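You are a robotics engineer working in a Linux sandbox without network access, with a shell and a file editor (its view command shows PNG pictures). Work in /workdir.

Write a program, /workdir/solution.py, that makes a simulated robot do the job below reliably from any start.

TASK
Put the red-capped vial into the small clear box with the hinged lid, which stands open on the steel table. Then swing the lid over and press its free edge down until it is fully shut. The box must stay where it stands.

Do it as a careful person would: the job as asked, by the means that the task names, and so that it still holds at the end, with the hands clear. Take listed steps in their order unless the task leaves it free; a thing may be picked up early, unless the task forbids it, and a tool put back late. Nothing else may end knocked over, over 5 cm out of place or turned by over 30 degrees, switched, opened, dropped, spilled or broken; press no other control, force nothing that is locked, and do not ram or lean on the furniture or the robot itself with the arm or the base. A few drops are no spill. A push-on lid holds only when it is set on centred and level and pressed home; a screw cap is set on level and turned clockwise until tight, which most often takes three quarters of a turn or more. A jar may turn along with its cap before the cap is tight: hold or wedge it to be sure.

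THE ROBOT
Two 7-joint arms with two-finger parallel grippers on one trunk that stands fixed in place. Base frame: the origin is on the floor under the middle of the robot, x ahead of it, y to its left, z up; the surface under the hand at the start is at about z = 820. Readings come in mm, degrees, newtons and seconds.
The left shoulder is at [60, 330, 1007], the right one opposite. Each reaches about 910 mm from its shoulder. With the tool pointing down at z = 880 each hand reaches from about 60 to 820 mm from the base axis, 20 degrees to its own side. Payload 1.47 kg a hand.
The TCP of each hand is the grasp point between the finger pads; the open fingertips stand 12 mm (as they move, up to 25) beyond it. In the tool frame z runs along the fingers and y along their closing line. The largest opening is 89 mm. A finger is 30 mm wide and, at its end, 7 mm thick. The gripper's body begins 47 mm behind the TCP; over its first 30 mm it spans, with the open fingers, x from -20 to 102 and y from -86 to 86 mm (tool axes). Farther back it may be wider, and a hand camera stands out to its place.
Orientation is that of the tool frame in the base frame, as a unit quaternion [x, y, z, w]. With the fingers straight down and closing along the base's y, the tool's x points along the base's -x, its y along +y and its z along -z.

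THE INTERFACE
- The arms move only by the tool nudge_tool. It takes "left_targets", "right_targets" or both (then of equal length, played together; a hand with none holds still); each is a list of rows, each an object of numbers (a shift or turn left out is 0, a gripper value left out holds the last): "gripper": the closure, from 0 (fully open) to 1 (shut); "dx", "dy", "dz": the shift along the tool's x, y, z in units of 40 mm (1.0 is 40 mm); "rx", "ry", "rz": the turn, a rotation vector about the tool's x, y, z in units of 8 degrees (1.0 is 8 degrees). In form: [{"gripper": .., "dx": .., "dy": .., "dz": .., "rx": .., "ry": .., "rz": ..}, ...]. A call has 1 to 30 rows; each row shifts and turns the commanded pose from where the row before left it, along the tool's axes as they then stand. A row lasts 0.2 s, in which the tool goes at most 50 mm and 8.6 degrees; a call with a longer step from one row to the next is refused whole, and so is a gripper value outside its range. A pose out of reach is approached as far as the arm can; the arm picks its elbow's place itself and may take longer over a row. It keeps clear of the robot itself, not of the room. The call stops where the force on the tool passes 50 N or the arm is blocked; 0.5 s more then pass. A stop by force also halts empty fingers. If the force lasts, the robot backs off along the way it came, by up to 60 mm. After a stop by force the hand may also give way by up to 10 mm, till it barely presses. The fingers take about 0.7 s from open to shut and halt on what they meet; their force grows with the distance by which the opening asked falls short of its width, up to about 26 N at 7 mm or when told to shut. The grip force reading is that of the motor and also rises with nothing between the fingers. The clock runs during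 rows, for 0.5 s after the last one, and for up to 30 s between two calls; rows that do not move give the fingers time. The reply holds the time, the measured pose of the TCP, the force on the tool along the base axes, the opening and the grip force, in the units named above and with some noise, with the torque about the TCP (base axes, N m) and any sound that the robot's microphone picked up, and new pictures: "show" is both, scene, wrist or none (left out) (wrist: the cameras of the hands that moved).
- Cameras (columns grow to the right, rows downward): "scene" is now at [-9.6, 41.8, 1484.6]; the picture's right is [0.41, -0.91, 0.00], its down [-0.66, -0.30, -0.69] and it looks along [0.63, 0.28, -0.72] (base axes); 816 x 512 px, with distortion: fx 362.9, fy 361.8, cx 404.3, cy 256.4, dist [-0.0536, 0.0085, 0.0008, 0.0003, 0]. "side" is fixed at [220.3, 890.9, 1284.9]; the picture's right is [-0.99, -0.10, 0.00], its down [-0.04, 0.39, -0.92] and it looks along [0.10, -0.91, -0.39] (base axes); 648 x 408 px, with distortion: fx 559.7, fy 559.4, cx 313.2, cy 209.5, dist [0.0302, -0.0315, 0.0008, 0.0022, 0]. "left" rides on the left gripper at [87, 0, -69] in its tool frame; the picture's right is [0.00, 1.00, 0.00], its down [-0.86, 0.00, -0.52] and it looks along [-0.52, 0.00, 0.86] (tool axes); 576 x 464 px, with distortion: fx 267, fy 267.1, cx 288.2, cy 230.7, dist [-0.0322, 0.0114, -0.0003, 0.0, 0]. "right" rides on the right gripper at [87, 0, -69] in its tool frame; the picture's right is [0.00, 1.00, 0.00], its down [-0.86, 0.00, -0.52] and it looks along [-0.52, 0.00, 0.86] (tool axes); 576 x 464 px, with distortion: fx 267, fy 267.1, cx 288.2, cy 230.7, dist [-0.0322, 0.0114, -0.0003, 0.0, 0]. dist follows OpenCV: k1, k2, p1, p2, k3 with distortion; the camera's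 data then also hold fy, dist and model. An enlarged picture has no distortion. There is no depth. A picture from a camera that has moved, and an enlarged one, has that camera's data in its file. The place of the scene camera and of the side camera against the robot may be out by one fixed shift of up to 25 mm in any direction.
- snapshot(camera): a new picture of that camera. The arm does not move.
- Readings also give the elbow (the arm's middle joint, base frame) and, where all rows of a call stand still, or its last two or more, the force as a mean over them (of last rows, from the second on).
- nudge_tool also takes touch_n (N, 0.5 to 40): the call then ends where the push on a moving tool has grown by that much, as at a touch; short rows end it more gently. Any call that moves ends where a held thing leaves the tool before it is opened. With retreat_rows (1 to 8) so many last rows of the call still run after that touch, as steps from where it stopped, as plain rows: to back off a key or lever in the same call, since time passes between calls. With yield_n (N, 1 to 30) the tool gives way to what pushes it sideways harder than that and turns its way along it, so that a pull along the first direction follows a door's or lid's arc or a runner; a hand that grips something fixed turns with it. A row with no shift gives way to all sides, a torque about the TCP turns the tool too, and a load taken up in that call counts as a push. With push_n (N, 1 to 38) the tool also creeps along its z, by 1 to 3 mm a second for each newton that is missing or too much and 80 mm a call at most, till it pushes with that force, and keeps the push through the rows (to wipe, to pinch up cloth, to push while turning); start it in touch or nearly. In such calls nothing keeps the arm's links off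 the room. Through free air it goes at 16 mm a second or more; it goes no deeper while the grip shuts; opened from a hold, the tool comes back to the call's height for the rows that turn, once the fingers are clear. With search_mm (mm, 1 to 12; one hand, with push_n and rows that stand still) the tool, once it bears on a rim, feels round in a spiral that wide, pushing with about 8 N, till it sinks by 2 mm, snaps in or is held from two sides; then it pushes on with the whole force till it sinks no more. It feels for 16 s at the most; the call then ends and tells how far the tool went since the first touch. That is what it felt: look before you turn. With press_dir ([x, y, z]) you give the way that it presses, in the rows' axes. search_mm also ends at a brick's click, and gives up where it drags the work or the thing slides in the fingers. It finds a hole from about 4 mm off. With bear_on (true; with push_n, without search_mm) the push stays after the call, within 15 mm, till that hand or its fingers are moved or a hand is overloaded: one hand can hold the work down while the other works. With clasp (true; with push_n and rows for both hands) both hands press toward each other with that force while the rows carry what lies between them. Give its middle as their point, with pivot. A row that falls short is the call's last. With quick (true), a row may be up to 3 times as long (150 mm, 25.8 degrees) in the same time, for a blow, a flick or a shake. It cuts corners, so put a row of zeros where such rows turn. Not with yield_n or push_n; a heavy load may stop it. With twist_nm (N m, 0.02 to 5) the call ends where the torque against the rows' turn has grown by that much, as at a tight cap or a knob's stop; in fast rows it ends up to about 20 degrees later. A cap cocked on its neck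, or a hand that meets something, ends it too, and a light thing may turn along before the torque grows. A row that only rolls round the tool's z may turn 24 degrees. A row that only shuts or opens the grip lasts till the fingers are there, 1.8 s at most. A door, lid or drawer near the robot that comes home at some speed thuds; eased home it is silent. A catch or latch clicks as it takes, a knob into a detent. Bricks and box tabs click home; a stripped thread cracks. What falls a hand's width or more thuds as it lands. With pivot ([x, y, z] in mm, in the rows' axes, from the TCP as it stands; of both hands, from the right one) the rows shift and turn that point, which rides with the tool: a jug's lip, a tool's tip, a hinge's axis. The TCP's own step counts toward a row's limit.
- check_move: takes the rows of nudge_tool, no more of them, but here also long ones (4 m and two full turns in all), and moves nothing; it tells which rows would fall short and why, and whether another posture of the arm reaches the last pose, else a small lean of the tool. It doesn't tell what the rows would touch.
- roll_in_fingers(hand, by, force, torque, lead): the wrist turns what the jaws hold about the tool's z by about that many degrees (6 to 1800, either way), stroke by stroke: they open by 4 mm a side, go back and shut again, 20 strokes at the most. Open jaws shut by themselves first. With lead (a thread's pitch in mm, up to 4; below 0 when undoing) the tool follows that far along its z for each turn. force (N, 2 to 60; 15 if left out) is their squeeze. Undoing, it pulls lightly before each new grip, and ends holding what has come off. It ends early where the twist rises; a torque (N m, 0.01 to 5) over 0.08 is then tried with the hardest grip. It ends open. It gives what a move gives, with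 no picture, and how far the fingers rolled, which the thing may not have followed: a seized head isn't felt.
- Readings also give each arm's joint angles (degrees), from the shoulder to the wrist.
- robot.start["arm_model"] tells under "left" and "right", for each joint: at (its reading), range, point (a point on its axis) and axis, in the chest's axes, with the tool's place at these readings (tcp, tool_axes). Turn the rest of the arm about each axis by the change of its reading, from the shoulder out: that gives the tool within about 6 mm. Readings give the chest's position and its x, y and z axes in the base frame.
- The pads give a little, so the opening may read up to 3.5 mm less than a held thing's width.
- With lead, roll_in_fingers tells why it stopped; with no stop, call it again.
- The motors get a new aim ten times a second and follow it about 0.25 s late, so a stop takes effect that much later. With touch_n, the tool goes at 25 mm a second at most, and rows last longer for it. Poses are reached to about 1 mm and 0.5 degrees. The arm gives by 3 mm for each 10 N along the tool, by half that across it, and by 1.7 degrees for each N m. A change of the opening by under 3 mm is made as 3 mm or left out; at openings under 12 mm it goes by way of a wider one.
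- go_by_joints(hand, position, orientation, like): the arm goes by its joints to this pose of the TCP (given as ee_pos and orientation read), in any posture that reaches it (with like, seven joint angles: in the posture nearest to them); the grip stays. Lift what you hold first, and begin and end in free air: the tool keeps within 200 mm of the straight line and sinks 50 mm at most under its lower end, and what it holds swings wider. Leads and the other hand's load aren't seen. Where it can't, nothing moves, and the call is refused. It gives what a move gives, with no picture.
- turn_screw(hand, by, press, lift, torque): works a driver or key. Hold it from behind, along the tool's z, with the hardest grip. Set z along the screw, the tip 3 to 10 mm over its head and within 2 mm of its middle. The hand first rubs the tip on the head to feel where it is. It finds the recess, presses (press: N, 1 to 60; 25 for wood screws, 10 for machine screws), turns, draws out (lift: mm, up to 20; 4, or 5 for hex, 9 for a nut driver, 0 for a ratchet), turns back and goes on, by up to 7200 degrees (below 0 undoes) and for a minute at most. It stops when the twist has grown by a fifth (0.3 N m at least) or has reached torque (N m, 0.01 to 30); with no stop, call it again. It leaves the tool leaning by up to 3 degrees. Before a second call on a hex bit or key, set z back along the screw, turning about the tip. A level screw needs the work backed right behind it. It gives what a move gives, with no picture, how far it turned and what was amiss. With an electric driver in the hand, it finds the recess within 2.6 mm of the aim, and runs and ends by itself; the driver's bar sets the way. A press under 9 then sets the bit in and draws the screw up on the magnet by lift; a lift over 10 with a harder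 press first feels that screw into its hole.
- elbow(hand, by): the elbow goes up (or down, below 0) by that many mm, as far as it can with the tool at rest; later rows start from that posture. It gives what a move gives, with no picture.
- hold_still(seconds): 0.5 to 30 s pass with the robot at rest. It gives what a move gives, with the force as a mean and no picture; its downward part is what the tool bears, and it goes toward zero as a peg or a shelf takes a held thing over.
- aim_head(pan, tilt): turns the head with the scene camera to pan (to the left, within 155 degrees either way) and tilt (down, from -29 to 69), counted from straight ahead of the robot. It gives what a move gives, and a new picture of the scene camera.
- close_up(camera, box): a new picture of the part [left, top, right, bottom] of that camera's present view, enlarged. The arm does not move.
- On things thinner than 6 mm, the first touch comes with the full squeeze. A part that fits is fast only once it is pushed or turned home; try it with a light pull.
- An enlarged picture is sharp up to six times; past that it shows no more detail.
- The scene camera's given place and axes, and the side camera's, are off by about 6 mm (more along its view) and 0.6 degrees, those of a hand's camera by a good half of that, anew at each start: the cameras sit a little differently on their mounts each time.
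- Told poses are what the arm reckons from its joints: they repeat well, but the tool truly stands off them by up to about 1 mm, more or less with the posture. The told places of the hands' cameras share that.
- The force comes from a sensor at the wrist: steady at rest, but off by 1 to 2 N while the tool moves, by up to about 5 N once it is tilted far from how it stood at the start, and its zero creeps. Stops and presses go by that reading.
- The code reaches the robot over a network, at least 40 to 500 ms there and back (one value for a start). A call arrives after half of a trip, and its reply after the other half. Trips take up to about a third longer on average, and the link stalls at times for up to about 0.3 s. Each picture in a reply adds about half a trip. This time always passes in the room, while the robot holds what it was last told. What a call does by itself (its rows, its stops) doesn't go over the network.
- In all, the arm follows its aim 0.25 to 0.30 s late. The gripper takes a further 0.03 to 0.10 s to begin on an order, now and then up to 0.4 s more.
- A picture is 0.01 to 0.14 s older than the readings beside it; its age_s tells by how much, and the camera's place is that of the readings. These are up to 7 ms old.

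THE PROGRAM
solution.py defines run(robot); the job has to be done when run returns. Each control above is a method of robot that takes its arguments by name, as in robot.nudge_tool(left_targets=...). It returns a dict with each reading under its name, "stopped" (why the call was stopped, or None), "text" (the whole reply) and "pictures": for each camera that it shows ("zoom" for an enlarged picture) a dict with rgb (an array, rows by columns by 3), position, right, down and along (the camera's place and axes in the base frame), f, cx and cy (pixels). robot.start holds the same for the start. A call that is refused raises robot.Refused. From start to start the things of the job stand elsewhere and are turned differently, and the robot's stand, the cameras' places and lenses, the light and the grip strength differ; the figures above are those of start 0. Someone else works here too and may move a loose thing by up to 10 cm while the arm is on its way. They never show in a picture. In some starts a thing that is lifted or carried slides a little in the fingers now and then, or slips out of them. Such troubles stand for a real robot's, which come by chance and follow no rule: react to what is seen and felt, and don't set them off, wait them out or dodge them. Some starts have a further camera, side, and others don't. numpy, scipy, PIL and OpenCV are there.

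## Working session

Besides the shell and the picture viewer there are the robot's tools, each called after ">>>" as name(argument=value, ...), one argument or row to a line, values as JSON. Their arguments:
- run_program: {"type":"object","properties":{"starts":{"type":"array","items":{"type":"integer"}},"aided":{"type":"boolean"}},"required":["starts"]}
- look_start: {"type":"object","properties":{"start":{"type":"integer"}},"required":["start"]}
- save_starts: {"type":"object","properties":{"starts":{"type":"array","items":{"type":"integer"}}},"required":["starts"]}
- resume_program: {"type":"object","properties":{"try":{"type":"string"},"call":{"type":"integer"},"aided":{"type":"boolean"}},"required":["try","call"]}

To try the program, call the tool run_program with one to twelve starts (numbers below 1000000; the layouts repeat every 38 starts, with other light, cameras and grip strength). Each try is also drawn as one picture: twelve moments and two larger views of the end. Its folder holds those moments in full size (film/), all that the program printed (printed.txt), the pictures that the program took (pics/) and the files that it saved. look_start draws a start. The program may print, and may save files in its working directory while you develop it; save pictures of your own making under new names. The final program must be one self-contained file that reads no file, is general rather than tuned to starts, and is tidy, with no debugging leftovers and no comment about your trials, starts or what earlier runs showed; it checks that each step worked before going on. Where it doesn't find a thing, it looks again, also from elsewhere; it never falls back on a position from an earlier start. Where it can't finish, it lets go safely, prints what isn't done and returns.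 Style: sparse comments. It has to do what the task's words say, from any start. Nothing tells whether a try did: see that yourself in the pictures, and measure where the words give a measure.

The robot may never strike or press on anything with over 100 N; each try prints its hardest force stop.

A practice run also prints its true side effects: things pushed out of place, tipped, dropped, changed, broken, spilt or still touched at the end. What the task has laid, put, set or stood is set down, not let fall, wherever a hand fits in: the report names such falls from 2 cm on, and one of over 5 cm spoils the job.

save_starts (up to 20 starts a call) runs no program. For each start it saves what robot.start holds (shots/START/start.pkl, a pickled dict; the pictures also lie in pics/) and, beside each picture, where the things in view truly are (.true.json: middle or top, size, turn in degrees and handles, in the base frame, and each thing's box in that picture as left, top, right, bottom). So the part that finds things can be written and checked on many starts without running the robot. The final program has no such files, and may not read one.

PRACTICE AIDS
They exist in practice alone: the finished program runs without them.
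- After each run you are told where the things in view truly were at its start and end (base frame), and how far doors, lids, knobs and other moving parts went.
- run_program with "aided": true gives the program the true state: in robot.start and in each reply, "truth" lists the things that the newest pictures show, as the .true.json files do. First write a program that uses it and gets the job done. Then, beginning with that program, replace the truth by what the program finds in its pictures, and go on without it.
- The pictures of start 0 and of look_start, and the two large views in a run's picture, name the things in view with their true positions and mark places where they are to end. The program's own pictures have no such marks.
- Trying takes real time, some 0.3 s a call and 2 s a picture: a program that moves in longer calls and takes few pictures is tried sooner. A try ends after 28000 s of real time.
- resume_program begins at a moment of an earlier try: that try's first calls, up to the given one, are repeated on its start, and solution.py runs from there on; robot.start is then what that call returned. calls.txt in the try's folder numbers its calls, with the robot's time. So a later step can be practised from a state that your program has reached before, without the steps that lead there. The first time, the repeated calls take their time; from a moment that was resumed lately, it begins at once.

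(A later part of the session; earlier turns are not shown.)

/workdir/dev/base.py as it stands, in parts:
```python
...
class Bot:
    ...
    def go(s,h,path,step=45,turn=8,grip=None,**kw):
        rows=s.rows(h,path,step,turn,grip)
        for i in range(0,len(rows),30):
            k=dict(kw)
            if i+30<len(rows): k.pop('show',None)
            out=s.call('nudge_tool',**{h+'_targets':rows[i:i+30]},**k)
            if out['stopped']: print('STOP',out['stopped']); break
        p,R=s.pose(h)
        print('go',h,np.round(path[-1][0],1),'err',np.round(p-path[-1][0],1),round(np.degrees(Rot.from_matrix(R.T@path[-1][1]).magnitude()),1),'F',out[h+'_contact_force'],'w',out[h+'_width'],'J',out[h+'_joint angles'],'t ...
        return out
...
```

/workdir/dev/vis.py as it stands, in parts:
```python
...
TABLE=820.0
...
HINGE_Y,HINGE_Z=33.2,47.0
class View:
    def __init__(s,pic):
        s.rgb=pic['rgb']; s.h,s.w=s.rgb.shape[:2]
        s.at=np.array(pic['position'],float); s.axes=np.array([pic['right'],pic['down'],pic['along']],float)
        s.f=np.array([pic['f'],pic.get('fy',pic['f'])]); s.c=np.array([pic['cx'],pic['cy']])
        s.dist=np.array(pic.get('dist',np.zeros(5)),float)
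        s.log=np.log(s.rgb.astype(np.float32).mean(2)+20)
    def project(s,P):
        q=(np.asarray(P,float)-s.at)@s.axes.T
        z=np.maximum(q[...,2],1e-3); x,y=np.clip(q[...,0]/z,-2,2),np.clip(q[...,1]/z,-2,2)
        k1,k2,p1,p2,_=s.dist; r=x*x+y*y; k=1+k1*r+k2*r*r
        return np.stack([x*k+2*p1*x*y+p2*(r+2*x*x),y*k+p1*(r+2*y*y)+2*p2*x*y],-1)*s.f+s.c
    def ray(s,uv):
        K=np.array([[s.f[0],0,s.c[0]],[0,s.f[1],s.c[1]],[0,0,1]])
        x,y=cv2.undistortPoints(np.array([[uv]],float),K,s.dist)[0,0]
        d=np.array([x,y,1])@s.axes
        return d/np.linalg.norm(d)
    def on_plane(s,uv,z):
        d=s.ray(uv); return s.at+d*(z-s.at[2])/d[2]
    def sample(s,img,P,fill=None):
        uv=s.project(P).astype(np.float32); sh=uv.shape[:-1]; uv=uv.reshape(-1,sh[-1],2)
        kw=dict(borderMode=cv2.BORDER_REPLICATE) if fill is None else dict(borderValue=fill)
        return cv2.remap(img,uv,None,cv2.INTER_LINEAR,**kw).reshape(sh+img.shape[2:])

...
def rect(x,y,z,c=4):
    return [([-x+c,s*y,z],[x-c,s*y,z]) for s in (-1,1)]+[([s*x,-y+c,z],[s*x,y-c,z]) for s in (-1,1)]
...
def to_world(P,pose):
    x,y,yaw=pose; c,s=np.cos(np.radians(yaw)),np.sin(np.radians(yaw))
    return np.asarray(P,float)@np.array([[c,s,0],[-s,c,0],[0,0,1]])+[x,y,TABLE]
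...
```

View /workdir/dev/m1.png

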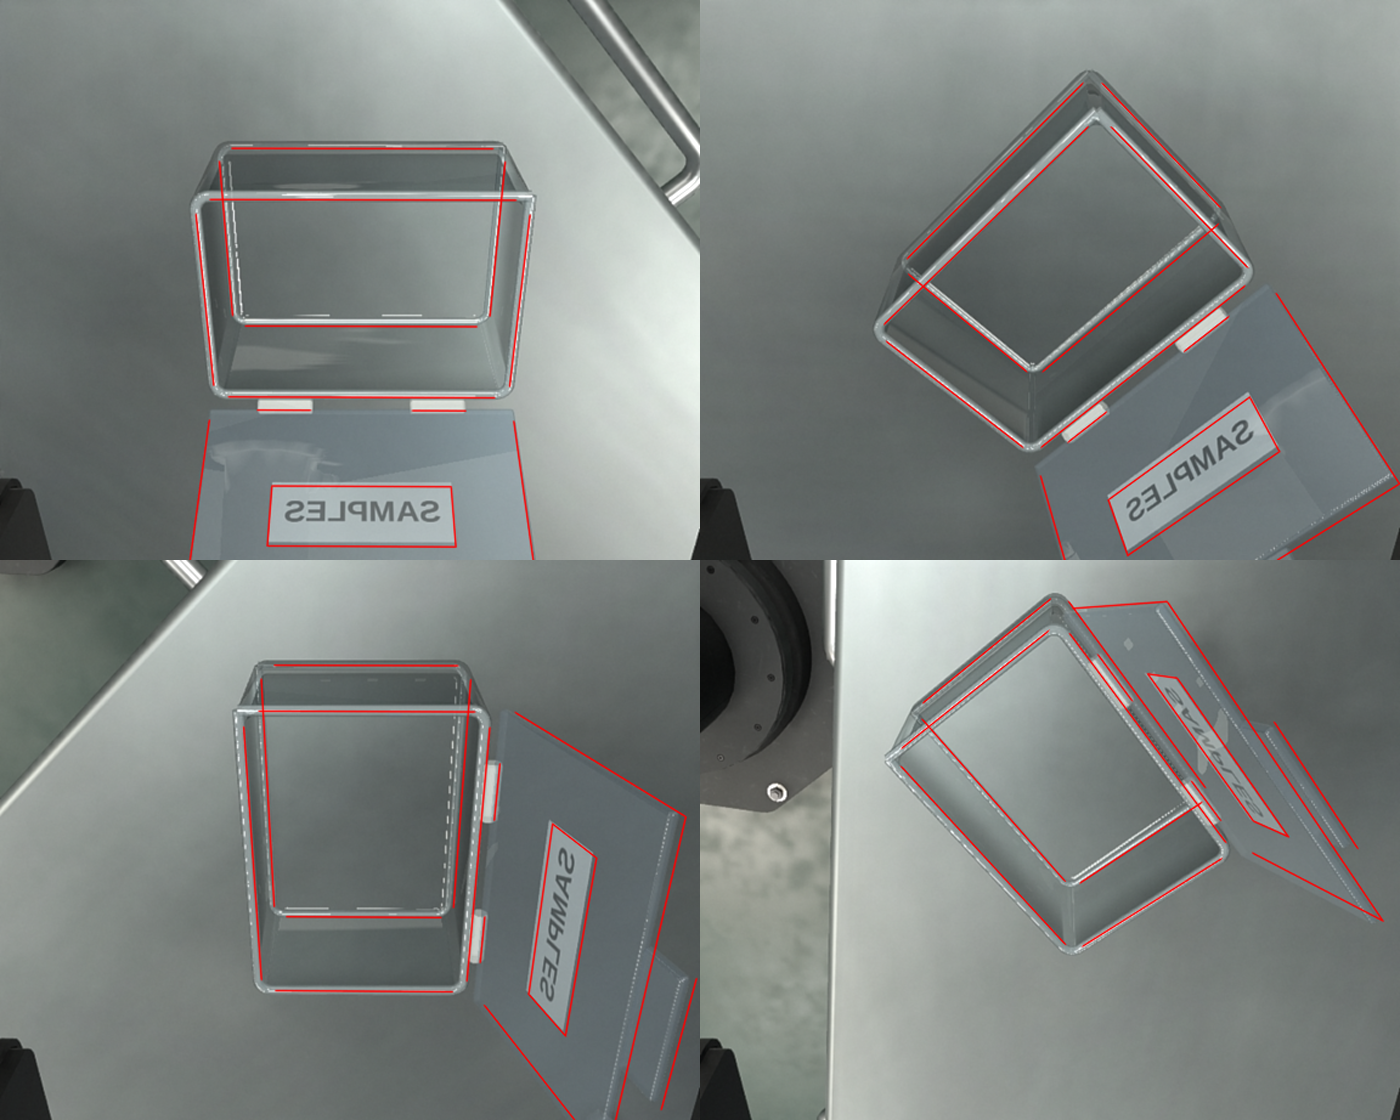

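```bash
cd /workdir/dev; cat > boxf.py <<'E'
from vis import *
HINGE_Y=32.8; OPEN=110
def lid_pt(x,r,ang,n=1.7):
    a=np.radians(ang); return [x,HINGE_Y-r*np.cos(a)+n*np.sin(a),HINGE_Z+r*np.sin(a)+n*np.cos(a)]
def lid_lines(a):
    L=lambda x,r: lid_pt(x,r,a)
    return [(L(-43,64.5),L(43,64.5)),(L(-45,5),L(-45,62)),(L(45,5),L(45,62)),(L(-15,76.5),L(15,76.5)),
            (L(-23,24),L(23,24)),(L(-23,41.5),L(23,41.5)),(L(-25,26),L(-25,40)),(L(25,26),L(25,40))]
RIM=rect(43.5,31,44.5); BASE=rect(42.5,30,3)
def dots(lines,gap):
    P,T=[],[]
    for a,b in np.array(lines,float):
        n=max(2,round(np.linalg.norm(b-a)/gap)); P+=[a+(b-a)*(k+.5)/n for k in range(n)]; T+=[(b-a)/np.linalg.norm(b-a)]*n
    return np.array(P),np.array(T)
def line_field(img,blur,spread,floor=None):
    g=cv2.GaussianBlur(img,(0,0),blur)
    gx,gy=cv2.Sobel(g,-1,1,0)/8,cv2.Sobel(g,-1,0,1)/8
    J=cv2.GaussianBlur(np.dstack([gy*gy-gx*gx,-2*gx*gy,gx*gx+gy*gy]),(0,0),spread)
    if floor is None: floor=EPS
    return J[...,:2]/(J[...,2:]+floor**2)
EPS=0.012
def agree(v,field,P,T,poses):
    """poses (n,3) -> (n,points)"""
    poses=np.atleast_2d(poses); a=np.radians(poses[:,2])[:,None]; c,s=np.cos(a),np.sin(a)
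    def w(Q): return np.stack([poses[:,:1]+c*Q[:,0]-s*Q[:,1],poses[:,1:2]+s*Q[:,0]+c*Q[:,1],TABLE+Q[:,2]+0*c],-1)
    uv=v.project(w(P)); d=v.project(w(P+T))-uv
    f=cv2.remap(field,uv.astype(np.float32),None,cv2.INTER_LINEAR)
    return (f[...,0]*(d[...,0]**2-d[...,1]**2)+f[...,1]*2*d[...,0]*d[...,1])/((d*d).sum(-1)+1e-9)
def refine(v,field,model,pose):
    G=np.stack(np.meshgrid(*[np.arange(-2,3)]*3),-1).reshape(-1,3)
    for step in (2,1,.5):
        c=pose+G*step; s=agree(v,field,*model,c).mean(1); pose=c[s.argmax()]
    return pose,s.max()
def search(v,lo,hi,res=2.0,keep=25):
    pad=int(100/res)
    xs=np.arange(lo[0]-pad*res,hi[0]+pad*res,res); ys=np.arange(lo[1]-pad*res,hi[1]+pad*res,res)
    X,Y=np.meshgrid(xs,ys); H,W=len(ys)-2*pad,len(xs)-2*pad
    P,T=dots(RIM+BASE+lid_lines(OPEN)[:1],12)
    F={}
    for z in set(P[:,2]):
        Q=np.dstack([X,Y,X*0+TABLE+z]); F[z]=line_field(v.sample(v.log,Q),.7,1.2)*v.sample(np.ones_like(v.log),Q,0)[...,None]
    best=np.full((H,W),-1e9,np.float32); arg=np.zeros((H,W))
    for yaw in range(0,360,5):
        c,s=np.cos(np.radians(2*yaw)),np.sin(np.radians(2*yaw))
        A={z:(f[...,0]*c+f[...,1]*s).astype(np.float32) for z,f in F.items()}
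        acc=np.zeros((H,W),np.float32)
        for (i,j,_),p,t in zip(np.round(to_world(P,(0,0,yaw))/res).astype(int)+pad,P,T):
            sl=A[p[2]][j:j+H,i:i+W]
            if abs(t[0])>.5: acc+=sl
            else: acc-=sl
        arg[acc>best]=yaw; best=np.maximum(best,acc)
    jj,ii=np.nonzero(best==ndimage.maximum_filter(best,5)); o=np.argsort(-best[jj,ii])[:keep]
    field=line_field(v.log,.7,1.0); model=dots(RIM+BASE+lid_lines(OPEN),5)
    out=[]
    for j,i in zip(jj[o],ii[o]):
        for flip in (0,180):
            out.append(refine(v,field,model,np.array([xs[i+pad],ys[j+pad],arg[j,i]+flip])))
    return sorted(out,key=lambda c:-c[1])
if __name__=='__main__':
    import pickle,json,time,sys
    for i in range(38):
        s=pickle.load(open(f'../shots/{i}/start.pkl','rb'))
        b={x['name']:x for x in json.load(open(f'../shots/{i}/pics/000_scene.true.json'))['things']}['lidded sample box']
        c=np.array(b.get('centre',b.get('top'))[:2]); line=f'{i:2d}'
        t=time.time()
        for cam in ('left','right','scene'):
            v=View(s['pictures'][cam]); r=search(v,(280,-450),(750,450))
            tol=45 if cam=='scene' else 15
            ok=[np.linalg.norm(p[:2]-c)<tol and abs((p[2]-b['yaw']+180)%360-180)<10 for p,_ in r]
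            g=max([x[1] for x,k in zip(r,ok) if k],default=0)
            fl=max([x[1] for x,k in zip(r,ok) if not k and np.linalg.norm(x[0][:2]-c)<60],default=0)
            f=max([x[1] for x in r if np.linalg.norm(x[0][:2]-c)>=60],default=0)
            line+=f' | {cam} {g:.2f} near {fl:.2f} far {f:.2f} {"ok " if ok[0] else "BAD"}'
        print(line,round(time.time()-t,1),flush=True)
E
python3 boxf.py
```

```text
 0 | left 0.75 near 0.69 far 0.50 ok  | right 0.65 near 0.41 far 0.51 ok  | scene 0.63 near 0.45 far 0.45 ok  1.4
 1 | left 0.63 near 0.39 far 0.51 ok  | right 0.70 near 0.52 far 0.51 ok  | scene 0.57 near 0.48 far 0.60 BAD 1.4
 2 | left 0.67 near 0.53 far 0.50 ok  | right 0.47 near 0.40 far 0.58 BAD | scene 0.76 near 0.60 far 0.55 ok  1.3
 3 | left 0.80 near 0.68 far 0.56 ok  | right 0.82 near 0.62 far 0.54 ok  | scene 0.84 near 0.56 far 0.48 ok  1.3
 4 | left 0.83 near 0.79 far 0.48 ok  | right 0.78 near 0.68 far 0.49 ok  | scene 0.81 near 0.62 far 0.50 ok  1.3
 5 | left 0.72 near 0.60 far 0.37 ok  | right 0.79 near 0.62 far 0.61 ok  | scene 0.77 near 0.48 far 0.63 ok  1.3
 6 | left 0.67 near 0.44 far 0.51 ok  | right 0.82 near 0.55 far 0.54 ok  | scene 0.67 near 0.49 far 0.56 ok  1.3
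 7 | left 0.68 near 0.48 far 0.52 ok  | right 0.69 near 0.38 far 0.58 ok  | scene 0.73 near 0.43 far 0.55 ok  1.3
 8 | left 0.69 near 0.40 far 0.45 ok  | right 0.00 near 0.38 far 0.57 BAD | scene 0.59 near 0.32 far 0.52 ok  1.3
 9 | left 0.75 near 0.50 far 0.52 ok  | right 0.65 near 0.56 far 0.47 ok  | scene 0.61 near 0.42 far 0.61 BAD 1.3
10 | left 0.80 near 0.55 far 0.49 ok  | right 0.82 near 0.65 far 0.52 ok  | scene 0.83 near 0.61 far 0.59 ok  1.4
11 | left 0.73 near 0.46 far 0.55 ok  | right 0.69 near 0.52 far 0.59 ok  | scene 0.67 near 0.59 far 0.56 ok  1.5
12 | left 0.50 near 0.69 far 0.60 BAD | right 0.55 near 0.41 far 0.50 ok  | scene 0.52 near 0.54 far 0.51 BAD 1.5
13 | left 0.69 near 0.48 far 0.41 ok  | right 0.00 near 0.33 far 0.44 BAD | scene 0.76 near 0.59 far 0.60 ok  1.5
14 | left 0.77 near 0.52 far 0.52 ok  | right 0.81 near 0.46 far 0.59 ok  | scene 0.65 near 0.52 far 0.55 ok  1.5
15 | left 0.81 near 0.55 far 0.45 ok  | right 0.66 near 0.70 far 0.53 BAD | scene 0.60 near 0.58 far 0.64 BAD 1.5
16 | left 0.78 near 0.71 far 0.44 ok  | right 0.68 near 0.44 far 0.54 ok  | scene 0.79 near 0.63 far 0.56 ok  1.4
17 | left 0.64 near 0.66 far 0.39 BAD | right 0.69 near 0.51 far 0.55 ok  | scene 0.70 near 0.54 far 0.52 ok  1.4
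18 | left 0.74 near 0.66 far 0.51 ok  | right 0.68 near 0.45 far 0.52 ok  | scene 0.60 near 0.42 far 0.57 ok  1.5
19 | left 0.70 near 0.72 far 0.56 BAD | right 0.53 near 0.42 far 0.57 BAD | scene 0.54 near 0.62 far 0.68 BAD 1.4
20 | left 0.56 near 0.61 far 0.56 BAD | right 0.68 near 0.61 far 0.50 ok  | scene 0.73 near 0.60 far 0.60 ok  1.5
21 | left 0.74 near 0.52 far 0.51 ok  | right 0.81 near 0.57 far 0.54 ok  | scene 0.70 near 0.60 far 0.49 ok  1.5
22 | left 0.81 near 0.51 far 0.48 ok  | right 0.73 near 0.48 far 0.46 ok  | scene 0.55 near 0.37 far 0.55 ok  1.5
23 | left 0.69 near 0.46 far 0.52 ok  | right 0.85 near 0.67 far 0.60 ok  | scene 0.64 near 0.49 far 0.51 ok  1.5
24 | left 0.40 near 0.55 far 0.56 BAD | right 0.57 near 0.49 far 0.56 ok  | scene 0.58 near 0.56 far 0.54 ok  1.5
25 | left 0.79 near 0.52 far 0.49 ok  | right 0.68 near 0.44 far 0.50 ok  | scene 0.57 near 0.41 far 0.61 BAD 1.5
26 | left 0.65 near 0.50 far 0.46 ok  | right 0.66 near 0.46 far 0.50 ok  | scene 0.65 near 0.41 far 0.45 ok  1.4
27 | left 0.78 near 0.53 far 0.52 ok  | right 0.80 near 0.56 far 0.58 ok  | scene 0.64 near 0.47 far 0.53 ok  1.4
28 | left 0.62 near 0.45 far 0.54 ok  | right 0.00 near 0.00 far 0.50 BAD | scene 0.63 near 0.37 far 0.61 ok  1.4
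29 | left 0.68 near 0.62 far 0.51 ok  | right 0.64 near 0.39 far 0.56 ok  | scene 0.65 near 0.39 far 0.57 ok  1.4
30 | left 0.81 near 0.80 far 0.53 ok  | right 0.69 near 0.49 far 0.51 ok  | scene 0.72 near 0.47 far 0.55 ok  1.4
31 | left 0.77 near 0.53 far 0.50 ok  | right 0.80 near 0.47 far 0.55 ok  | scene 0.74 near 0.48 far 0.55 ok  1.4
32 | left 0.72 near 0.46 far 0.44 ok  | right 0.74 near 0.64 far 0.52 ok  | scene 0.67 near 0.44 far 0.50 ok  1.4
33 | left 0.71 near 0.51 far 0.47 ok  | right 0.66 near 0.40 far 0.58 ok  | scene 0.55 near 0.45 far 0.61 BAD 1.4
34 | left 0.76 near 0.71 far 0.51 ok  | right 0.60 near 0.49 far 0.53 ok  | scene 0.76 near 0.63 far 0.50 ok  1.4
35 | left 0.79 near 0.58 far 0.55 ok  | right 0.76 near 0.62 far 0.53 ok  | scene 0.63 near 0.52 far 0.57 ok  1.4
36 | left 0.81 near 0.70 far 0.42 ok  | right 0.82 near 0.59 far 0.51 ok  | scene 0.63 near 0.58 far 0.51 ok  1.4
37 | left 0.75 near 0.75 far 0.52 ok  | right 0.76 near 0.47 far 0.58 ok  | scene 0.81 near 0.60 far 0.63 ok  1.4
```

```bash
cd /workdir/dev; cat > redf.py <<'E'
from vis import *
import pickle,json
def red_spots(v,th=0.3):
    rgb=cv2.GaussianBlur(v.rgb.astype(np.float32),(0,0),.6)
    med=np.median(rgb.reshape(-1,3)[::7]/(rgb.reshape(-1,3)[::7].mean(1,keepdims=True)+1),axis=0); rgb=rgb/med
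    red=(rgb[...,0]-rgb[...,1:].max(2))/(rgb[...,0]+15)
    lab,n=ndimage.label(red>th); out=[]
    for k,sl in enumerate(ndimage.find_objects(lab),1):
        m=lab[sl]==k; peak=red[sl][m].max(); m&=red[sl]>.55*peak
        if m.sum()<4: continue
        vv,uu=np.nonzero(m); pts=np.c_[uu+sl[1].start,vv+sl[0].start]; uv=pts.mean(0)
        ev=np.linalg.eigvalsh(np.cov(pts.T)+np.eye(2)/12)
        out.append((uv,4*np.sqrt(ev[::-1]),peak,m.sum()))
    return out
if __name__=='__main__':
  for i in range(38):
    s=pickle.load(open(f'../shots/{i}/start.pkl','rb'))
    t={x['name']:x for x in json.load(open(f'../shots/{i}/pics/000_scene.true.json'))['things']}['red-capped vial']
    line=f'{i:2d}'
    for cam in ('left','right','scene'):
        v=View(s['pictures'][cam]); line+=' |'
        for uv,ax,peak,n in red_spots(v,.18):
            if v.ray(uv)[2]>-.2: continue
            X=v.on_plane(uv,855); k=(X-v.at)@v.axes[2]/v.f[0]; e=np.linalg.norm(X[:2]-t['centre'][:2])
            good=e<(45 if cam=='scene' else 15)
            if good or (8<ax[0]*k<30 and X[0]<800 and abs(X[1])<700): line+=f' {"*" if good else str(X[:2].astype(int))}{ax[0]*k:.0f}x{ax[1]*k:.0f},{peak:.2f}'
    print(line)
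E
python3 redf.py | cut -c1-330
```

```text
 0 | [513 416]11x6,0.20 | *16x15,0.69 [504 382]18x5,0.20 [530 363]26x11,0.22 | [504 410]9x7,0.19 *17x16,0.66
 1 | *16x14,0.69 [590 504]15x10,0.21 | *16x15,0.71 [ 740 -652]26x19,0.69 | [ 740 -644]24x18,0.66 [584 511]9x7,0.19 *17x16,0.69
 2 | [653 497]16x11,0.21 | *16x13,0.63 [685 461]23x15,0.23 | [651 523]14x9,0.22 *16x14,0.66
 3 | [524 457]16x8,0.21 | *19x14,0.66 | [ 629 -695]23x18,0.67 [550 406]14x5,0.20 [525 429]11x6,0.19 *14x14,0.67
 4 | *13x10,0.36 [553 437]16x10,0.21 [579 417]27x11,0.20 [ 789 -657]11x6,0.52 | *15x14,0.65 | [ 653 -695]25x19,0.71 [536 426]22x5,0.21 [511 446]17x11,0.22 *16x13,0.37
 5 | [585 463]15x9,0.22 | *16x15,0.69 [591 442]10x8,0.20 [595 453]8x7,0.21 [617 425]18x13,0.21 [640 434]9x6,0.19 | *16x14,0.68
 6 | *20x15,0.66 [601 507]18x13,0.21 | *16x15,0.66 [594 475]13x8,0.19 [618 454]12x8,0.20 | [ 767 -544]28x8,0.50 [ 698 -625]25x19,0.67 *15x14,0.64
 7 | *16x15,0.70 [542 440]16x9,0.21 | *17x15,0.69 | *16x14,0.67
 8 | [686 408]16x12,0.23 | *16x15,0.67 [686 394]17x11,0.21 [709 372]18x10,0.21 [729 379]8x4,0.18 [ 779 -683]16x9,0.64 | [715 397]15x8,0.20 *16x15,0.67
 9 | [554 469]21x8,0.22 | *16x15,0.68 [586 422]12x8,0.21 [600 431]12x5,0.20 | *15x14,0.62
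10 | *20x14,0.66 [607 483]15x5,0.20 | *17x15,0.72 [590 486]15x10,0.21 | [ 683 -631]25x19,0.68 [609 496]17x6,0.19 [584 517]12x8,0.20 *16x16,0.70
11 | *20x13,0.66 [577 510]21x10,0.22 | *16x15,0.65 [583 501]15x11,0.21 [608 480]14x12,0.20 | *16x15,0.64 [ 601 -359]24x4,0.19
12 | *18x14,0.64 [614 443]15x12,0.22 [641 424]19x9,0.22 | *16x15,0.67 [634 396]11x5,0.20 | [644 423]8x6,0.19 [622 444]15x8,0.20 *16x15,0.62
13 | *17x14,0.63 [690 389]17x14,0.22 [714 369]11x6,0.20 | *16x14,0.69 | [ 755 -531]12x6,0.25 *16x14,0.66 [715 392]20x8,0.20 [696 408]9x3,0.19 [684 408]9x6,0.23
14 | [676 504]19x13,0.21 | *15x15,0.67 [678 492]18x12,0.21 [706 474]28x12,0.21 | [660 487]14x8,0.20 *16x15,0.67
15 | [556 416]20x7,0.21 | *16x15,0.69 [552 398]18x10,0.22 [577 378]24x11,0.22 | [ 755 -698]27x16,0.62 [533 377]12x8,0.20 *16x15,0.67
16 | *16x15,0.69 [689 443]19x13,0.22 [713 422]22x11,0.22 | *15x14,0.61 [ 694 -511]23x9,0.49 [722 408]27x13,0.21 | [ 728 -448]14x11,0.54 *16x15,0.67
17 | *18x14,0.65 [713 452]22x11,0.21 | *16x15,0.66 [713 436]16x10,0.21 [739 417]26x9,0.22 | [712 451]14x11,0.22 *15x14,0.67
18 | *16x15,0.67 [641 402]17x13,0.23 [ 693 -429]11x7,0.21 [ 737 -455]18x7,0.63 | *15x14,0.65 | [630 379]12x8,0.21 *17x15,0.64
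19 | *16x15,0.70 [598 440]16x11,0.21 [617 419]11x4,0.20 [627 421]10x5,0.19 | *17x15,0.69 | [ 685 -670]21x18,0.66 *16x14,0.62 [620 470]13x9,0.20
20 | *16x15,0.71 [598 493]18x11,0.23 [623 474]20x9,0.23 | *17x14,0.70 [ 735 -654]28x20,0.69 | [563 481]14x7,0.20 *16x15,0.71
21 | *18x14,0.66 [576 454]17x12,0.23 [599 434]14x7,0.20 | *15x15,0.67 | [600 431]19x6,0.21 [575 451]16x10,0.21 *16x15,0.69
22 | *17x13,0.63 [517 450]15x9,0.21 | *16x15,0.66 | [552 418]14x3,0.19 [526 441]9x6,0.19 *15x14,0.63
23 | | *17x15,0.68 [623 413]17x16,0.21 [643 423]11x7,0.20 | [588 454]10x7,0.19 *16x15,0.67
24 | *17x15,0.69 [649 441]17x12,0.22 | *16x15,0.68 | [653 416]15x12,0.22 *15x15,0.68
25 | *15x14,0.64 [577 453]16x10,0.20 | *17x14,0.65 [566 448]10x4,0.20 [590 423]25x11,0.22 | [561 447]12x7,0.20 *16x15,0.63
26 | *17x15,0.64 [510 459]13x9,0.22 | *16x15,0.65 [540 415]18x14,0.21 | *15x15,0.65
27 | *16x14,0.67 [591 395]16x6,0.20 [614 374]21x8,0.22 | *15x15,0.65 | *16x15,0.64 [610 393]14x9,0.20
28 | *19x14,0.66 [665 400]16x9,0.21 | *5x3,0.25 *16x15,0.68 [671 380]17x8,0.22 | *15x15,0.68
29 | *20x15,0.70 [570 440]15x9,0.21 [594 419]14x8,0.19 | *16x15,0.67 | [ 697 -695]22x19,0.63 *15x15,0.64 [575 466]14x7,0.21
30 | [609 457]20x13,0.24 | *18x15,0.68 [601 434]17x9,0.21 [624 414]15x10,0.19 | [616 431]11x10,0.21 *17x14,0.65
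31 | *16x15,0.69 [524 409]18x15,0.20 | *16x15,0.66 [ 635 -698]26x19,0.68 | [ 751 -640]24x14,0.50 [535 441]17x8,0.20 *16x15,0.65 [509 461]16x11,0.21
32 | *18x14,0.66 [565 451]13x9,0.21 | *18x15,0.69 [598 416]28x15,0.22 | [ 720 -696]24x18,0.67 [598 445]10x5,0.19 [569 464]14x6,0.20 *16x15,0.64
33 | *17x15,0.71 [566 441]15x10,0.20 [588 420]16x7,0.21 | *16x15,0.67 | [ 636 -693]22x18,0.71 *16x14,0.70 [585 446]11x7,0.20 [564 468]17x12,0.22
34 | *19x15,0.69 [514 448]14x8,0.21 [541 428]9x4,0.19 | *15x15,0.68 | [532 433]9x4,0.19 *16x15,0.68 [504 452]13x7,0.20
35 | *17x13,0.64 [627 440]17x12,0.25 | *16x15,0.69 | [ 727 -693]25x18,0.66 *16x14,0.63
36 | [522 446]13x10,0.21 | *16x14,0.69 | [558 433]20x7,0.22 [533 454]14x9,0.21 *17x15,0.67
37 | [581 419]17x6,0.20 | *17x15,0.65 [576 386]16x6,0.20 [601 364]18x9,0.21 | [ 585 -446]8x4,0.19 [587 389]12x7,0.21 [562 410]16x9,0.21 *16x15,0.67
```

```bash
cd /workdir; cat > solution.py <<'E'
"""Stand the red-capped vial in the hinged sample box, swing the lid over and press it shut.

Lengths are in mm, angles in degrees. The box frame has its origin on the table under the
middle of the box, x along the hinge and y toward it; a box pose is (x, y, yaw).
"""
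from dataclasses import dataclass

import cv2
import numpy as np
from scipy import ndimage
from scipy.spatial.transform import Rotation

UP = np.array([0.0, 0.0, 1.0])
TABLE = 820.0
TRAVEL = TABLE + 175
WORK_AREA = (260, -520), (760, 520)

ARM_SPAN, WRIST_OFFSET, TOOL_LENGTH = 632.0, 76.0, 247.0
EASY_REACH = 680.0
MAX_TWIST = 165.0
TIP = 24.5
FINGER_HALF = 15.5

BOX_HALF = np.array([45.0, 32.5])
BOX_FLOOR, BOX_HEIGHT = 3.5, 46.0
HINGE_Y, HINGE_Z = 32.8, 47.0
LID_LENGTH, TAB_LENGTH, LID_OPEN = 64.5, 76.5, 110.0
BOX_MATCH = 0.66

VIAL_WIDTH, VIAL_LENGTH = 16.0, 38.0
CAP_WIDTH, CAP_OVER_FOOT = 15.0, 34.5


class Unfinished(Exception):
    """The job cannot be carried on."""


# ---------------------------------------------------------------- geometry

def wrap(angle):
    return (angle + 180) % 360 - 180


def heading(yaw):
    return np.array([np.cos(np.radians(yaw)), np.sin(np.radians(yaw)), 0.0])


def at_height(point, z):
    return np.array([point[0], point[1], z])


def distance(a, b):
    return float(np.hypot(a[0] - b[0], a[1] - b[1]))


def rotation(vector):
    return Rotation.from_rotvec(vector, degrees=True).as_matrix()


def tool_axes(yaw, lean=0.0):
    """Fingers down, camera side toward yaw, the wrist leaning that way by lean."""
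    level = np.column_stack([heading(yaw), heading(yaw - 90), -UP])
    return rotation(heading(yaw + 90) * lean) @ level


def yaw_and_tilt(axes):
    normal = np.cross(UP, -axes[:, 2])
    sine = np.linalg.norm(normal)
    tilt = normal * np.degrees(np.arctan2(sine, -axes[2, 2])) / max(sine, 1e-9)
    x = rotation(-tilt) @ axes[:, 0]
    return np.degrees(np.arctan2(x[1], x[0])), tilt


def to_world(points, pose):
    return np.asarray(points, float) @ rotation(UP * pose[2]).T + at_height(pose, TABLE)


def to_box(points, pose):
    return (np.asarray(points, float) - at_height(pose, TABLE)) @ rotation(UP * pose[2])


def lid_point(x, radius, angle, proud=1.7):
    c, s = np.cos(np.radians(angle)), np.sin(np.radians(angle))
    return [x, HINGE_Y - radius * c + proud * s, HINGE_Z + radius * s + proud * c]


def rectangle(x, y, z, corner=4):
    return ([([corner - x, s * y, z], [x - corner, s * y, z]) for s in (-1, 1)]
            + [([s * x, corner - y, z], [s * x, y - corner, z]) for s in (-1, 1)])


def lid_lines(angle, spans):
    return [(lid_point(x0, r0, angle), lid_point(x1, r1, angle)) for x0, r0, x1, r1 in spans]


BODY_LINES = rectangle(43.5, 31, 44.5) + rectangle(42.5, 30, 3)
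LID_EDGES = [(-43, LID_LENGTH, 43, LID_LENGTH), (-45, 5, -45, 62), (45, 5, 45, 62)]
LID_MARKS = [(-15, TAB_LENGTH, 15, TAB_LENGTH), (-23, 24, 23, 24), (-23, 41.5, 23, 41.5),
             (-25, 26, -25, 40), (25, 26, 25, 40)]


def dots(lines, gap):
    """Points spread along the lines, and the direction of the line at each."""
    points, directions = [], []
    for a, b in np.array(lines, float):
        length = np.linalg.norm(b - a)
        count = max(2, round(length / gap))
        points += [a + (b - a) * (k + 0.5) / count for k in range(count)]
        directions += [(b - a) / length] * count
    return np.array(points), np.array(directions)


def box_solid(box):
    walls = [line for z in (2, 16, 31, BOX_HEIGHT) for line in rectangle(*BOX_HALF, z, 0)]
    spans = [(-46, r, 46, r) for r in np.linspace(0, LID_LENGTH, 9)]
    spans += [(-18, r, 18, r) for r in (70, TAB_LENGTH)]
    return to_world(dots(walls + lid_lines(box.lid, spans), 4)[0], box.pose)


def gripper_parts(opening):
    """The gripper as blocks (low corner, high corner) in the tool frame."""
    inner = opening / 2
    tip = TIP - 12.5 * (opening / 89) ** 2
    parts = [((-26, -46, -80), (28, 46, -45)), ((-40, -50, -160), (30, 50, -80)),
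             ((-62, -22, -120), (-36, 22, -79)), ((68, -15, -100), (106, 15, -56))]
    for x, y0, y1, z0, z1 in ((FINGER_HALF, inner, inner + 7, -15, tip),
                              (9, inner, inner + 13, -15, tip - 5),
                              (15, inner - 2, inner + 20, -45, -12),
                              (8, inner, inner + 36, -45, -24),
                              (8, inner, 48 + 0.86 * inner, -75, -32)):
        parts += [((-x, y0, z0), (x, y1, z1)), ((-x, -y1, z0), (x, -y0, z1))]
    return np.array(parts, float)


def clearances(points, tcp, axes, opening):
    """Distance of each point from the room the gripper sweeps coming in along its z."""
    parts = gripper_parts(opening)
    parts[:, 0, 2] = -np.inf
    local = ((points - tcp) @ axes)[:, None]
    outside = np.maximum(parts[:, 0] - local, local - parts[:, 1])
    gaps = np.linalg.norm(np.maximum(outside, 0), axis=2) + np.minimum(outside.max(2), 0)
    return gaps.min(1)


# ---------------------------------------------------------------- pictures

class View:
    """A picture with its camera; `clear` is 0 where the camera's own gripper is in the way."""

    def __init__(self, picture, shift=np.zeros(3)):
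        self.rgb = picture["rgb"]
        self.axes = np.array([picture["right"], picture["down"], picture["along"]], float)
        self.position = np.array(picture["position"], float) + shift @ self.axes
        self.focal = np.array([picture["f"], picture.get("fy", picture["f"])])
        self.centre = np.array([picture["cx"], picture["cy"]])
        self.dist = np.array(picture.get("dist", np.zeros(5)), float)
        self.tone = np.log(self.rgb.astype(np.float32).mean(2) + 20)
        self.clear = np.ones_like(self.tone)

    def project(self, points):
        q = (np.asarray(points, float) - self.position) @ self.axes.T
        x, y = (np.clip(q[..., k] / np.maximum(q[..., 2], 1e-3), -2, 2) for k in (0, 1))
        k1, k2, p1, p2, _ = self.dist
        r = x * x + y * y
        radial = 1 + k1 * r + k2 * r * r
        bent = [x * radial + 2 * p1 * x * y + p2 * (r + 2 * x * x),
                y * radial + 2 * p2 * x * y + p1 * (r + 2 * y * y)]
        return np.stack(bent, -1) * self.focal + self.centre

    def ray(self, pixel):
        flat = (np.array([[pixel]], float) - self.centre) / self.focal
        d = np.append(cv2.undistortPoints(flat, np.eye(3), self.dist)[0, 0], 1) @ self.axes
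        return d / np.linalg.norm(d)

    def on_plane(self, pixel, z):
        d = self.ray(pixel)
        return self.position + d * (z - self.position[2]) / min(d[2], -1e-3)

    def mm_per_pixel(self, point):
        return (point - self.position) @ self.axes[2] / self.focal[0]

    def sample(self, image, points):
        """Values of the image at a 2-D array of world points, 0 outside the picture."""
        return cv2.remap(image, self.project(points).astype(np.float32), None, cv2.INTER_LINEAR)

    def hide(self, blocks, tcp, axes):
        for x, y, z in blocks.transpose(0, 2, 1):
            corners = np.stack(np.meshgrid(x, y, z), -1).reshape(-1, 3) @ axes.T + tcp
            if ((corners - self.position) @ self.axes[2]).min() > 10:
                hull = cv2.convexHull(self.project(corners).astype(np.int32))
                cv2.fillConvexPoly(self.clear, hull, 0)
        self.clear = cv2.erode(self.clear, np.ones((13, 13), np.uint8))

    def edges(self):
        smooth = cv2.GaussianBlur(self.tone, (0, 0), 1.0)
        slope = np.hypot(cv2.Sobel(smooth, -1, 1, 0), cv2.Sobel(smooth, -1, 0, 1)) / 8
        return (slope > max(0.025, 5 * np.median(slope))).astype(np.float32)


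def line_field(tone, spread=1.0):
    """Per pixel, the doubled-angle direction of any line there, of length up to 1."""
    smooth = cv2.GaussianBlur(tone, (0, 0), 0.7)
    gx, gy = cv2.Sobel(smooth, -1, 1, 0) / 8, cv2.Sobel(smooth, -1, 0, 1) / 8
    tensor = np.dstack([gy * gy - gx * gx, -2 * gx * gy, gx * gx + gy * gy])
    tensor = cv2.GaussianBlur(tensor, (0, 0), spread)
    return tensor[..., :2] / (tensor[..., 2:] + 0.012 ** 2)


class LineMatcher:
    """Scores how well a wire model, stood on the table, lies on the lines of a view."""

    def __init__(self, view):
        self.view = view
        self.field = np.dstack([line_field(view.tone) * view.clear[..., None], view.clear])

    def scores(self, model, poses):
        points, directions = model
        poses = np.atleast_2d(poses)
        c, s = np.cos(np.radians(poses[:, 2:])), np.sin(np.radians(poses[:, 2:]))

        def placed(p):
            return np.stack([poses[:, :1] + c * p[:, 0] - s * p[:, 1],
                             poses[:, 1:2] + s * p[:, 0] + c * p[:, 1],
                             TABLE + p[:, 2] + 0 * c], -1)

        step = self.view.project(placed(points + directions)) - self.view.project(placed(points))
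        du, dv = step[..., 0], step[..., 1]
        seen = self.view.sample(self.field, placed(points))
        fit = (seen[..., 0] * (du * du - dv * dv) + seen[..., 1] * 2 * du * dv) / (du * du + dv * dv + 1e-9)
        return fit.sum(1) / np.maximum(seen[..., 2].sum(1), 0.7 * len(points))

    def refine(self, model, pose):
        grid = np.stack(np.meshgrid(*[np.arange(-2, 3)] * 3), -1).reshape(-1, 3)
        for step in (2, 1, 0.5):
            poses = pose + grid * step
            scores = self.scores(model, poses)
            pose = poses[scores.argmax()]
        return pose, float(scores.max())

    def lid_angle(self, pose):
        angles = np.arange(-4.0, 120)
        scores = [self.scores(dots(lid_lines(a, LID_MARKS), 2), pose)[0]
                  + 0.5 * self.scores(dots(lid_lines(a, LID_EDGES), 4), pose)[0] for a in angles]
        return float(angles[ndimage.gaussian_filter1d(scores, 1.0).argmax()])


@dataclass
class Box:
    pose: np.ndarray
    score: float
    lid: float = LID_OPEN

    @property
    def middle(self):
        return at_height(self.pose, TABLE + BOX_HEIGHT)

    @property
    def behind_lid(self):
        return to_world([0, 85, BOX_HEIGHT], self.pose)

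    def holds(self, point):
        return bool((np.abs(to_box(point, self.pose)[:2]) < BOX_HALF).all())


def box_model(lid):
    return dots(BODY_LINES + lid_lines(lid, LID_EDGES + LID_MARKS), 5)


def find_boxes(view, low, high, lid=LID_OPEN, pitch=2.0):
    """Box poses between the corners low and high, best first."""
    pad = int(100 / pitch)
    xs, ys = (np.arange(a - pad * pitch, b + pad * pitch, pitch) for a, b in zip(low, high))
    rows, columns = len(ys) - 2 * pad, len(xs) - 2 * pad
    points, directions = dots(BODY_LINES + lid_lines(lid, LID_EDGES[:1]), 12)
    fields = {}
    for z in set(points[:, 2]):
        plane = np.dstack(np.broadcast_arrays(*np.meshgrid(xs, ys), TABLE + z))
        clear = cv2.erode(view.sample(view.clear, plane), np.ones((7, 7), np.uint8))
        fields[z] = line_field(view.sample(view.tone, plane), 1.2) * clear[..., None]

    best, best_yaw = np.full((rows, columns), -np.inf, np.float32), np.zeros((rows, columns))
    for yaw in range(0, 360, 5):
        along = {z: field @ heading(2 * yaw)[:2].astype(np.float32) for z, field in fields.items()}
        total = np.zeros_like(best)
        cells = np.round(to_world(points, (0, 0, yaw)) / pitch).astype(int) + pad
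        for (i, j, _), z, lengthwise in zip(cells, points[:, 2], np.abs(directions[:, 0]) > 0.5):
            part = along[z][j:j + rows, i:i + columns]
            total += part if lengthwise else -part
        best_yaw[total > best] = yaw
        best = np.maximum(best, total)

    peaks = np.argwhere((best == ndimage.maximum_filter(best, 5)) & (best > 0))
    peaks = peaks[np.argsort(-best[tuple(peaks.T)])[:20]]
    matcher, model = LineMatcher(view), box_model(lid)
    boxes = [Box(*matcher.refine(model, np.array([xs[i + pad], ys[j + pad], best_yaw[j, i] + flip])), lid)
             for j, i in peaks for flip in (0, 180)]
    return sorted(boxes, key=lambda box: -box.score)


def box_hints(views):
    """Likely box poses over the whole work area, ranked by their support in all views."""
    found = [find_boxes(view, *WORK_AREA) for view in views]

    def support(box):
        return sum(max([other.score - 0.45 for other in boxes
                        if distance(box.pose, other.pose) < 40
                        and abs(wrap(box.pose[2] - other.pose[2])) < 12] + [0]) for boxes in found)

    hints = []
    for box in sorted((box for boxes in found for box in boxes[:6]), key=support, reverse=True):
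        if all(distance(box.pose, hint) > 70 for hint in hints):
            hints.append(box.pose)
    return hints[:3]


@dataclass
class Spot:
    pixel: np.ndarray
    length: float
    width: float
    redness: float


def red_spots(view):
    rgb = cv2.GaussianBlur(view.rgb.astype(np.float32), (0, 0), 0.6)
    some = rgb.reshape(-1, 3)[::7]
    rgb /= np.median((some + 1) / (some.mean(1, keepdims=True) + 1), axis=0)
    redness = (rgb[..., 0] - rgb[..., 1:].max(2)) / (rgb[..., 0] + 15)
    labels, _ = ndimage.label(redness > 0.17)
    spots = []
    for label, window in enumerate(ndimage.find_objects(labels), 1):
        red = np.where(labels[window] == label, redness[window], 0)
        if red.max() < 0.27:
            continue
        # The thickest part alone is kept, which drops the thin stripes of a label.
        mask = np.pad(red > 0.55 * red.max(), 1).astype(np.uint8)
        depth = cv2.distanceTransform(mask, cv2.DIST_L2, 5)
        size = 2 * int(0.45 * depth.max()) + 1
        mask = cv2.morphologyEx(mask, cv2.MORPH_OPEN, cv2.getStructuringElement(cv2.MORPH_ELLIPSE, (size, size)))
        pieces, _ = ndimage.label(mask)
        pixels = np.argwhere(pieces == pieces.flat[depth.argmax()])[:, ::-1] - 1
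        if len(pixels) >= 6:
            width, length = 4 * np.sqrt(np.linalg.eigvalsh(np.cov(pixels.T)) + 1 / 12)
            corner = [window[1].start, window[0].start]
            spots.append(Spot(pixels.mean(0) + corner, length, width, float(red.max())))
    return spots


def cap_misfit(view, spot, point):
    """How far the spot's size, were it at this point, is from that of the cap; over 1 is too far."""
    scale = view.mm_per_pixel(point)
    return max(abs(spot.length * scale - CAP_WIDTH - 1.5) / 4.5, (spot.width * scale - CAP_WIDTH) / 2.5,
               (CAP_WIDTH - spot.width * scale) / 9)


def vial_hints(views):
    """Likely places of the red cap, ranked by their support in all views."""
    found = []
    for view in views:
        for spot in red_spots(view):
            point = view.on_plane(spot.pixel, TABLE + CAP_OVER_FOOT)
            misfit = cap_misfit(view, spot, point)
            if misfit < 1.3 and (point[:2] > WORK_AREA[0]).all() and (point[:2] < WORK_AREA[1]).all():
                found.append((point, spot.redness * (2 - misfit)))
    hints = []
    for point, _ in sorted(found, key=lambda a: -sum(w for p, w in found if distance(p, a[0]) < 50)):
        if all(distance(point, hint) > 70 for hint in hints):
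            hints.append(point)
    return hints[:3]


@dataclass
class Vial:
    cap: np.ndarray
    axis: np.ndarray
    clutter: np.ndarray

    @property
    def stands(self):
        return self.axis[2] > 0.5

    @property
    def middle(self):
        return self.cap - self.axis * (CAP_OVER_FOOT - VIAL_LENGTH / 2)


def locate_cap(views):
    """The cap's middle, from two views."""
    found = []
    for first in red_spots(views[0]):
        for second in red_spots(views[1]):
            a, b = views[0].ray(first.pixel), views[1].ray(second.pixel)
            (s, t), *_ = np.linalg.lstsq(np.c_[a, -b], views[1].position - views[0].position, rcond=None)
            p, q = views[0].position + s * a, views[1].position + t * b
            point = (p + q) / 2
            misfit = (cap_misfit(views[0], first, point) + cap_misfit(views[1], second, point)) / 2
            if np.linalg.norm(p - q) < 5 and -2 < point[2] - TABLE < CAP_OVER_FOOT + 12 and misfit < 1:
                found.append((misfit - 2 * (first.redness + second.redness), point))
    return min(found, key=lambda item: item[0])[1] if found else None


def lying_axis(views, cap):
    """Direction from foot to cap of a vial that lies on the table."""
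    r = VIAL_WIDTH / 2
    outline = [([-10, s * r, r], [-33, s * r, r]) for s in (-1, 1)]
    outline += [([-CAP_OVER_FOOT, -5, r], [-CAP_OVER_FOOT, 5, r])]
    yaws = np.arange(0, 360, 3.0)
    poses = np.c_[np.tile(cap[:2], (len(yaws), 1)), yaws]
    scores = sum(LineMatcher(view).scores(dots(outline, 2), poses) for view in views)
    return heading(yaws[ndimage.gaussian_filter1d(scores, 1.5, mode="wrap").argmax()])


def clutter_near(views, point):
    """Points around this one that lie on an edge in every view that shows them."""
    span = np.arange(-120, 121, 6.0)
    grid = np.stack(np.meshgrid(point[0] + span, point[1] + span, TABLE + np.arange(8, 75, 13.0)), -1)
    grid = grid.reshape(len(span), -1, 3)
    shown = edged = 0
    for view in views:
        clear = view.sample(view.clear, grid) > 0.5
        shown += clear
        edged += clear & (view.sample(cv2.dilate(view.edges(), np.ones((3, 3), np.uint8)), grid) > 0.5)
    return grid[(shown > 0) & (edged == shown)]


def read_vial(views):
    cap = locate_cap(views)
    if cap is None:
        return None
    stands = cap[2] - TABLE > 22
    axis = UP if stands else lying_axis(views, cap)
    cap = at_height(cap, TABLE + (CAP_OVER_FOOT if stands else VIAL_WIDTH / 2))
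    body = cap - np.outer(np.linspace(0, CAP_OVER_FOOT, 8), axis)
    for view in views:
        for point in body:
            centre = tuple(int(c) for c in view.project(point))
            cv2.circle(view.clear, centre, int(14 / view.mm_per_pixel(point)), 0, -1)
    return Vial(cap, axis, clutter_near(views, cap))


# ---------------------------------------------------------------- arms

class Link:
    """The robot with its latest readings."""

    def __init__(self, robot):
        self.robot = robot
        self.state = dict(robot.start)

    def call(self, control, **arguments):
        try:
            reply = getattr(self.robot, control)(**arguments)
        except self.robot.Refused as refusal:
            raise Unfinished(f"the robot refused {control}: {refusal}") from refusal
        self.state.update(reply)
        return reply


class Hand:
    def __init__(self, link, name):
        self.link, self.name = link, name
        self.side = 1 if name == "left" else -1
        self.shoulder = np.add(link.state["chest position"], link.state["arm_model"][name]["point"][0])
        self.lens_shift = None

    def reading(self, key):
        return self.link.state[f"{self.name}_{key}"]

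    @property
    def position(self):
        return np.array(self.reading("ee_pos"), float)

    @property
    def axes(self):
        return Rotation.from_quat(self.reading("orientation")).as_matrix()

    @property
    def yaw(self):
        return yaw_and_tilt(self.axes)[0]

    @property
    def opening(self):
        return self.reading("width")

    def span_to(self, *points):
        return max(distance(point, self.shoulder) for point in points)

    def bearing(self, point):
        return np.degrees(np.arctan2(point[1] - self.shoulder[1], point[0] - self.shoulder[0]))

    def twist_for(self, point, yaw):
        """About where the last wrist joint stands with the tool at this point and yaw."""
        return wrap(yaw - self.bearing(point))

    @property
    def twist(self):
        joint = self.side * self.reading("joint angles")[6]
        return joint + wrap(self.twist_for(self.position, self.yaw) - joint)

    def yaw_near(self, point, yaw):
        return self.bearing(point) + np.clip(self.twist_for(point, yaw), -MAX_TWIST, MAX_TWIST)

    def yaw_carried_to(self, point):
        return self.bearing(point) + np.clip(self.twist, -MAX_TWIST + 15, MAX_TWIST - 15)

    def within_reach(self, point, axes):
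        """The axes, leaning toward the shoulder if the arm would otherwise be stretched out."""
        wrist = point - TOOL_LENGTH * axes[:, 2]
        reach = np.sqrt(ARM_SPAN ** 2 - (wrist[2] - self.shoulder[2]) ** 2) + WRIST_OFFSET
        lean = np.degrees(max(self.span_to(wrist) - reach, 0) / TOOL_LENGTH)
        return rotation(heading(self.bearing(point) - 90) * min(lean, 25)) @ axes

    def follow(self, poses, **options):
        """Play the poses as rows; False if the move was stopped."""
        rows, here, axes = [], self.position, self.axes
        for point, turned in poses:
            turned = self.within_reach(point, turned)
            shift, turn = point - here, Rotation.from_matrix(axes.T @ turned).as_rotvec(degrees=True)
            count = int(max(np.linalg.norm(shift) / 48, np.linalg.norm(turn) / 8.3)) + 1
            for k in range(count):
                values = np.r_[shift @ axes @ rotation(turn * k / count) / 40, turn / 8] / count
                rows.append(dict(zip(("dx", "dy", "dz", "rx", "ry", "rz"), values.tolist())))
            here, axes = point, turned
        return not any(self.link.call("nudge_tool", **{f"{self.name}_targets": rows[k:k + 30]}, **options)["stopped"]
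                       for k in range(0, len(rows), 30))

    def slide(self, point, step=20.0, **options):
        """Go straight to the point without turning."""
        here, axes = self.position, self.axes
        count = int(np.linalg.norm(point - here) / step) + 1
        return self.follow([(here + (point - here) * (k + 1) / count, axes) for k in range(count)], **options)

    def move(self, point, axes, step=45.0):
        """Go straight to the pose, turning the way round that the wrist joint allows."""
        here, twist, tilt = self.position, self.twist, yaw_and_tilt(self.axes)[1]
        yaw, end_tilt = yaw_and_tilt(axes)
        turn = self.twist_for(point, yaw) - twist
        swing = wrap(self.bearing(point) - self.bearing(here))
        count = int(1.2 * max(np.linalg.norm(point - here) / step, abs(turn + swing) / 8,
                              np.linalg.norm(end_tilt - tilt) / 6)) + 1
        poses = []
        for t in np.arange(1, count + 1) / count:
            t -= 0.03 * np.sin(2 * np.pi * t)
            p = here + (point - here) * t
            level = tool_axes(self.bearing(p) + twist + turn * t)
            poses.append((p, rotation(tilt + (end_tilt - tilt) * t) @ level))
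        if not self.follow(poses):
            return False
        off = Rotation.from_matrix(self.axes.T @ self.within_reach(point, axes)).magnitude()
        return np.linalg.norm(self.position - point) < 6 and np.degrees(off) < 5

    def rise(self, height=TRAVEL):
        """Back out along the fingers."""
        here, back = self.position, -self.axes[:, 2]
        return here[2] > height - 8 or self.slide(here + back * (height - here[2]) / back[2])

    def travel(self, point, axes, step=45.0):
        return self.rise() and self.move(point, axes, step)

    def park(self):
        point = self.shoulder + [270, 100 * self.side, 120]
        if np.linalg.norm(self.position - point) > 10:
            self.travel(point, tool_axes(self.yaw_carried_to(point)))

    def open_to(self, opening):
        self.link.call("nudge_tool", **{f"{self.name}_targets": [{"gripper": float(1 - opening / 89)}]})

    def shut(self):
        self.open_to(0)

    def view_of(self, picture):
        view = View(picture) if self.lens_shift is None else View(picture, self.lens_shift)
        view.hide(gripper_parts(self.opening), self.position, self.axes)
        return view

    def look(self):
        return self.view_of(self.link.call("snapshot", camera=self.name)["pictures"][self.name])

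    def calibrate(self):
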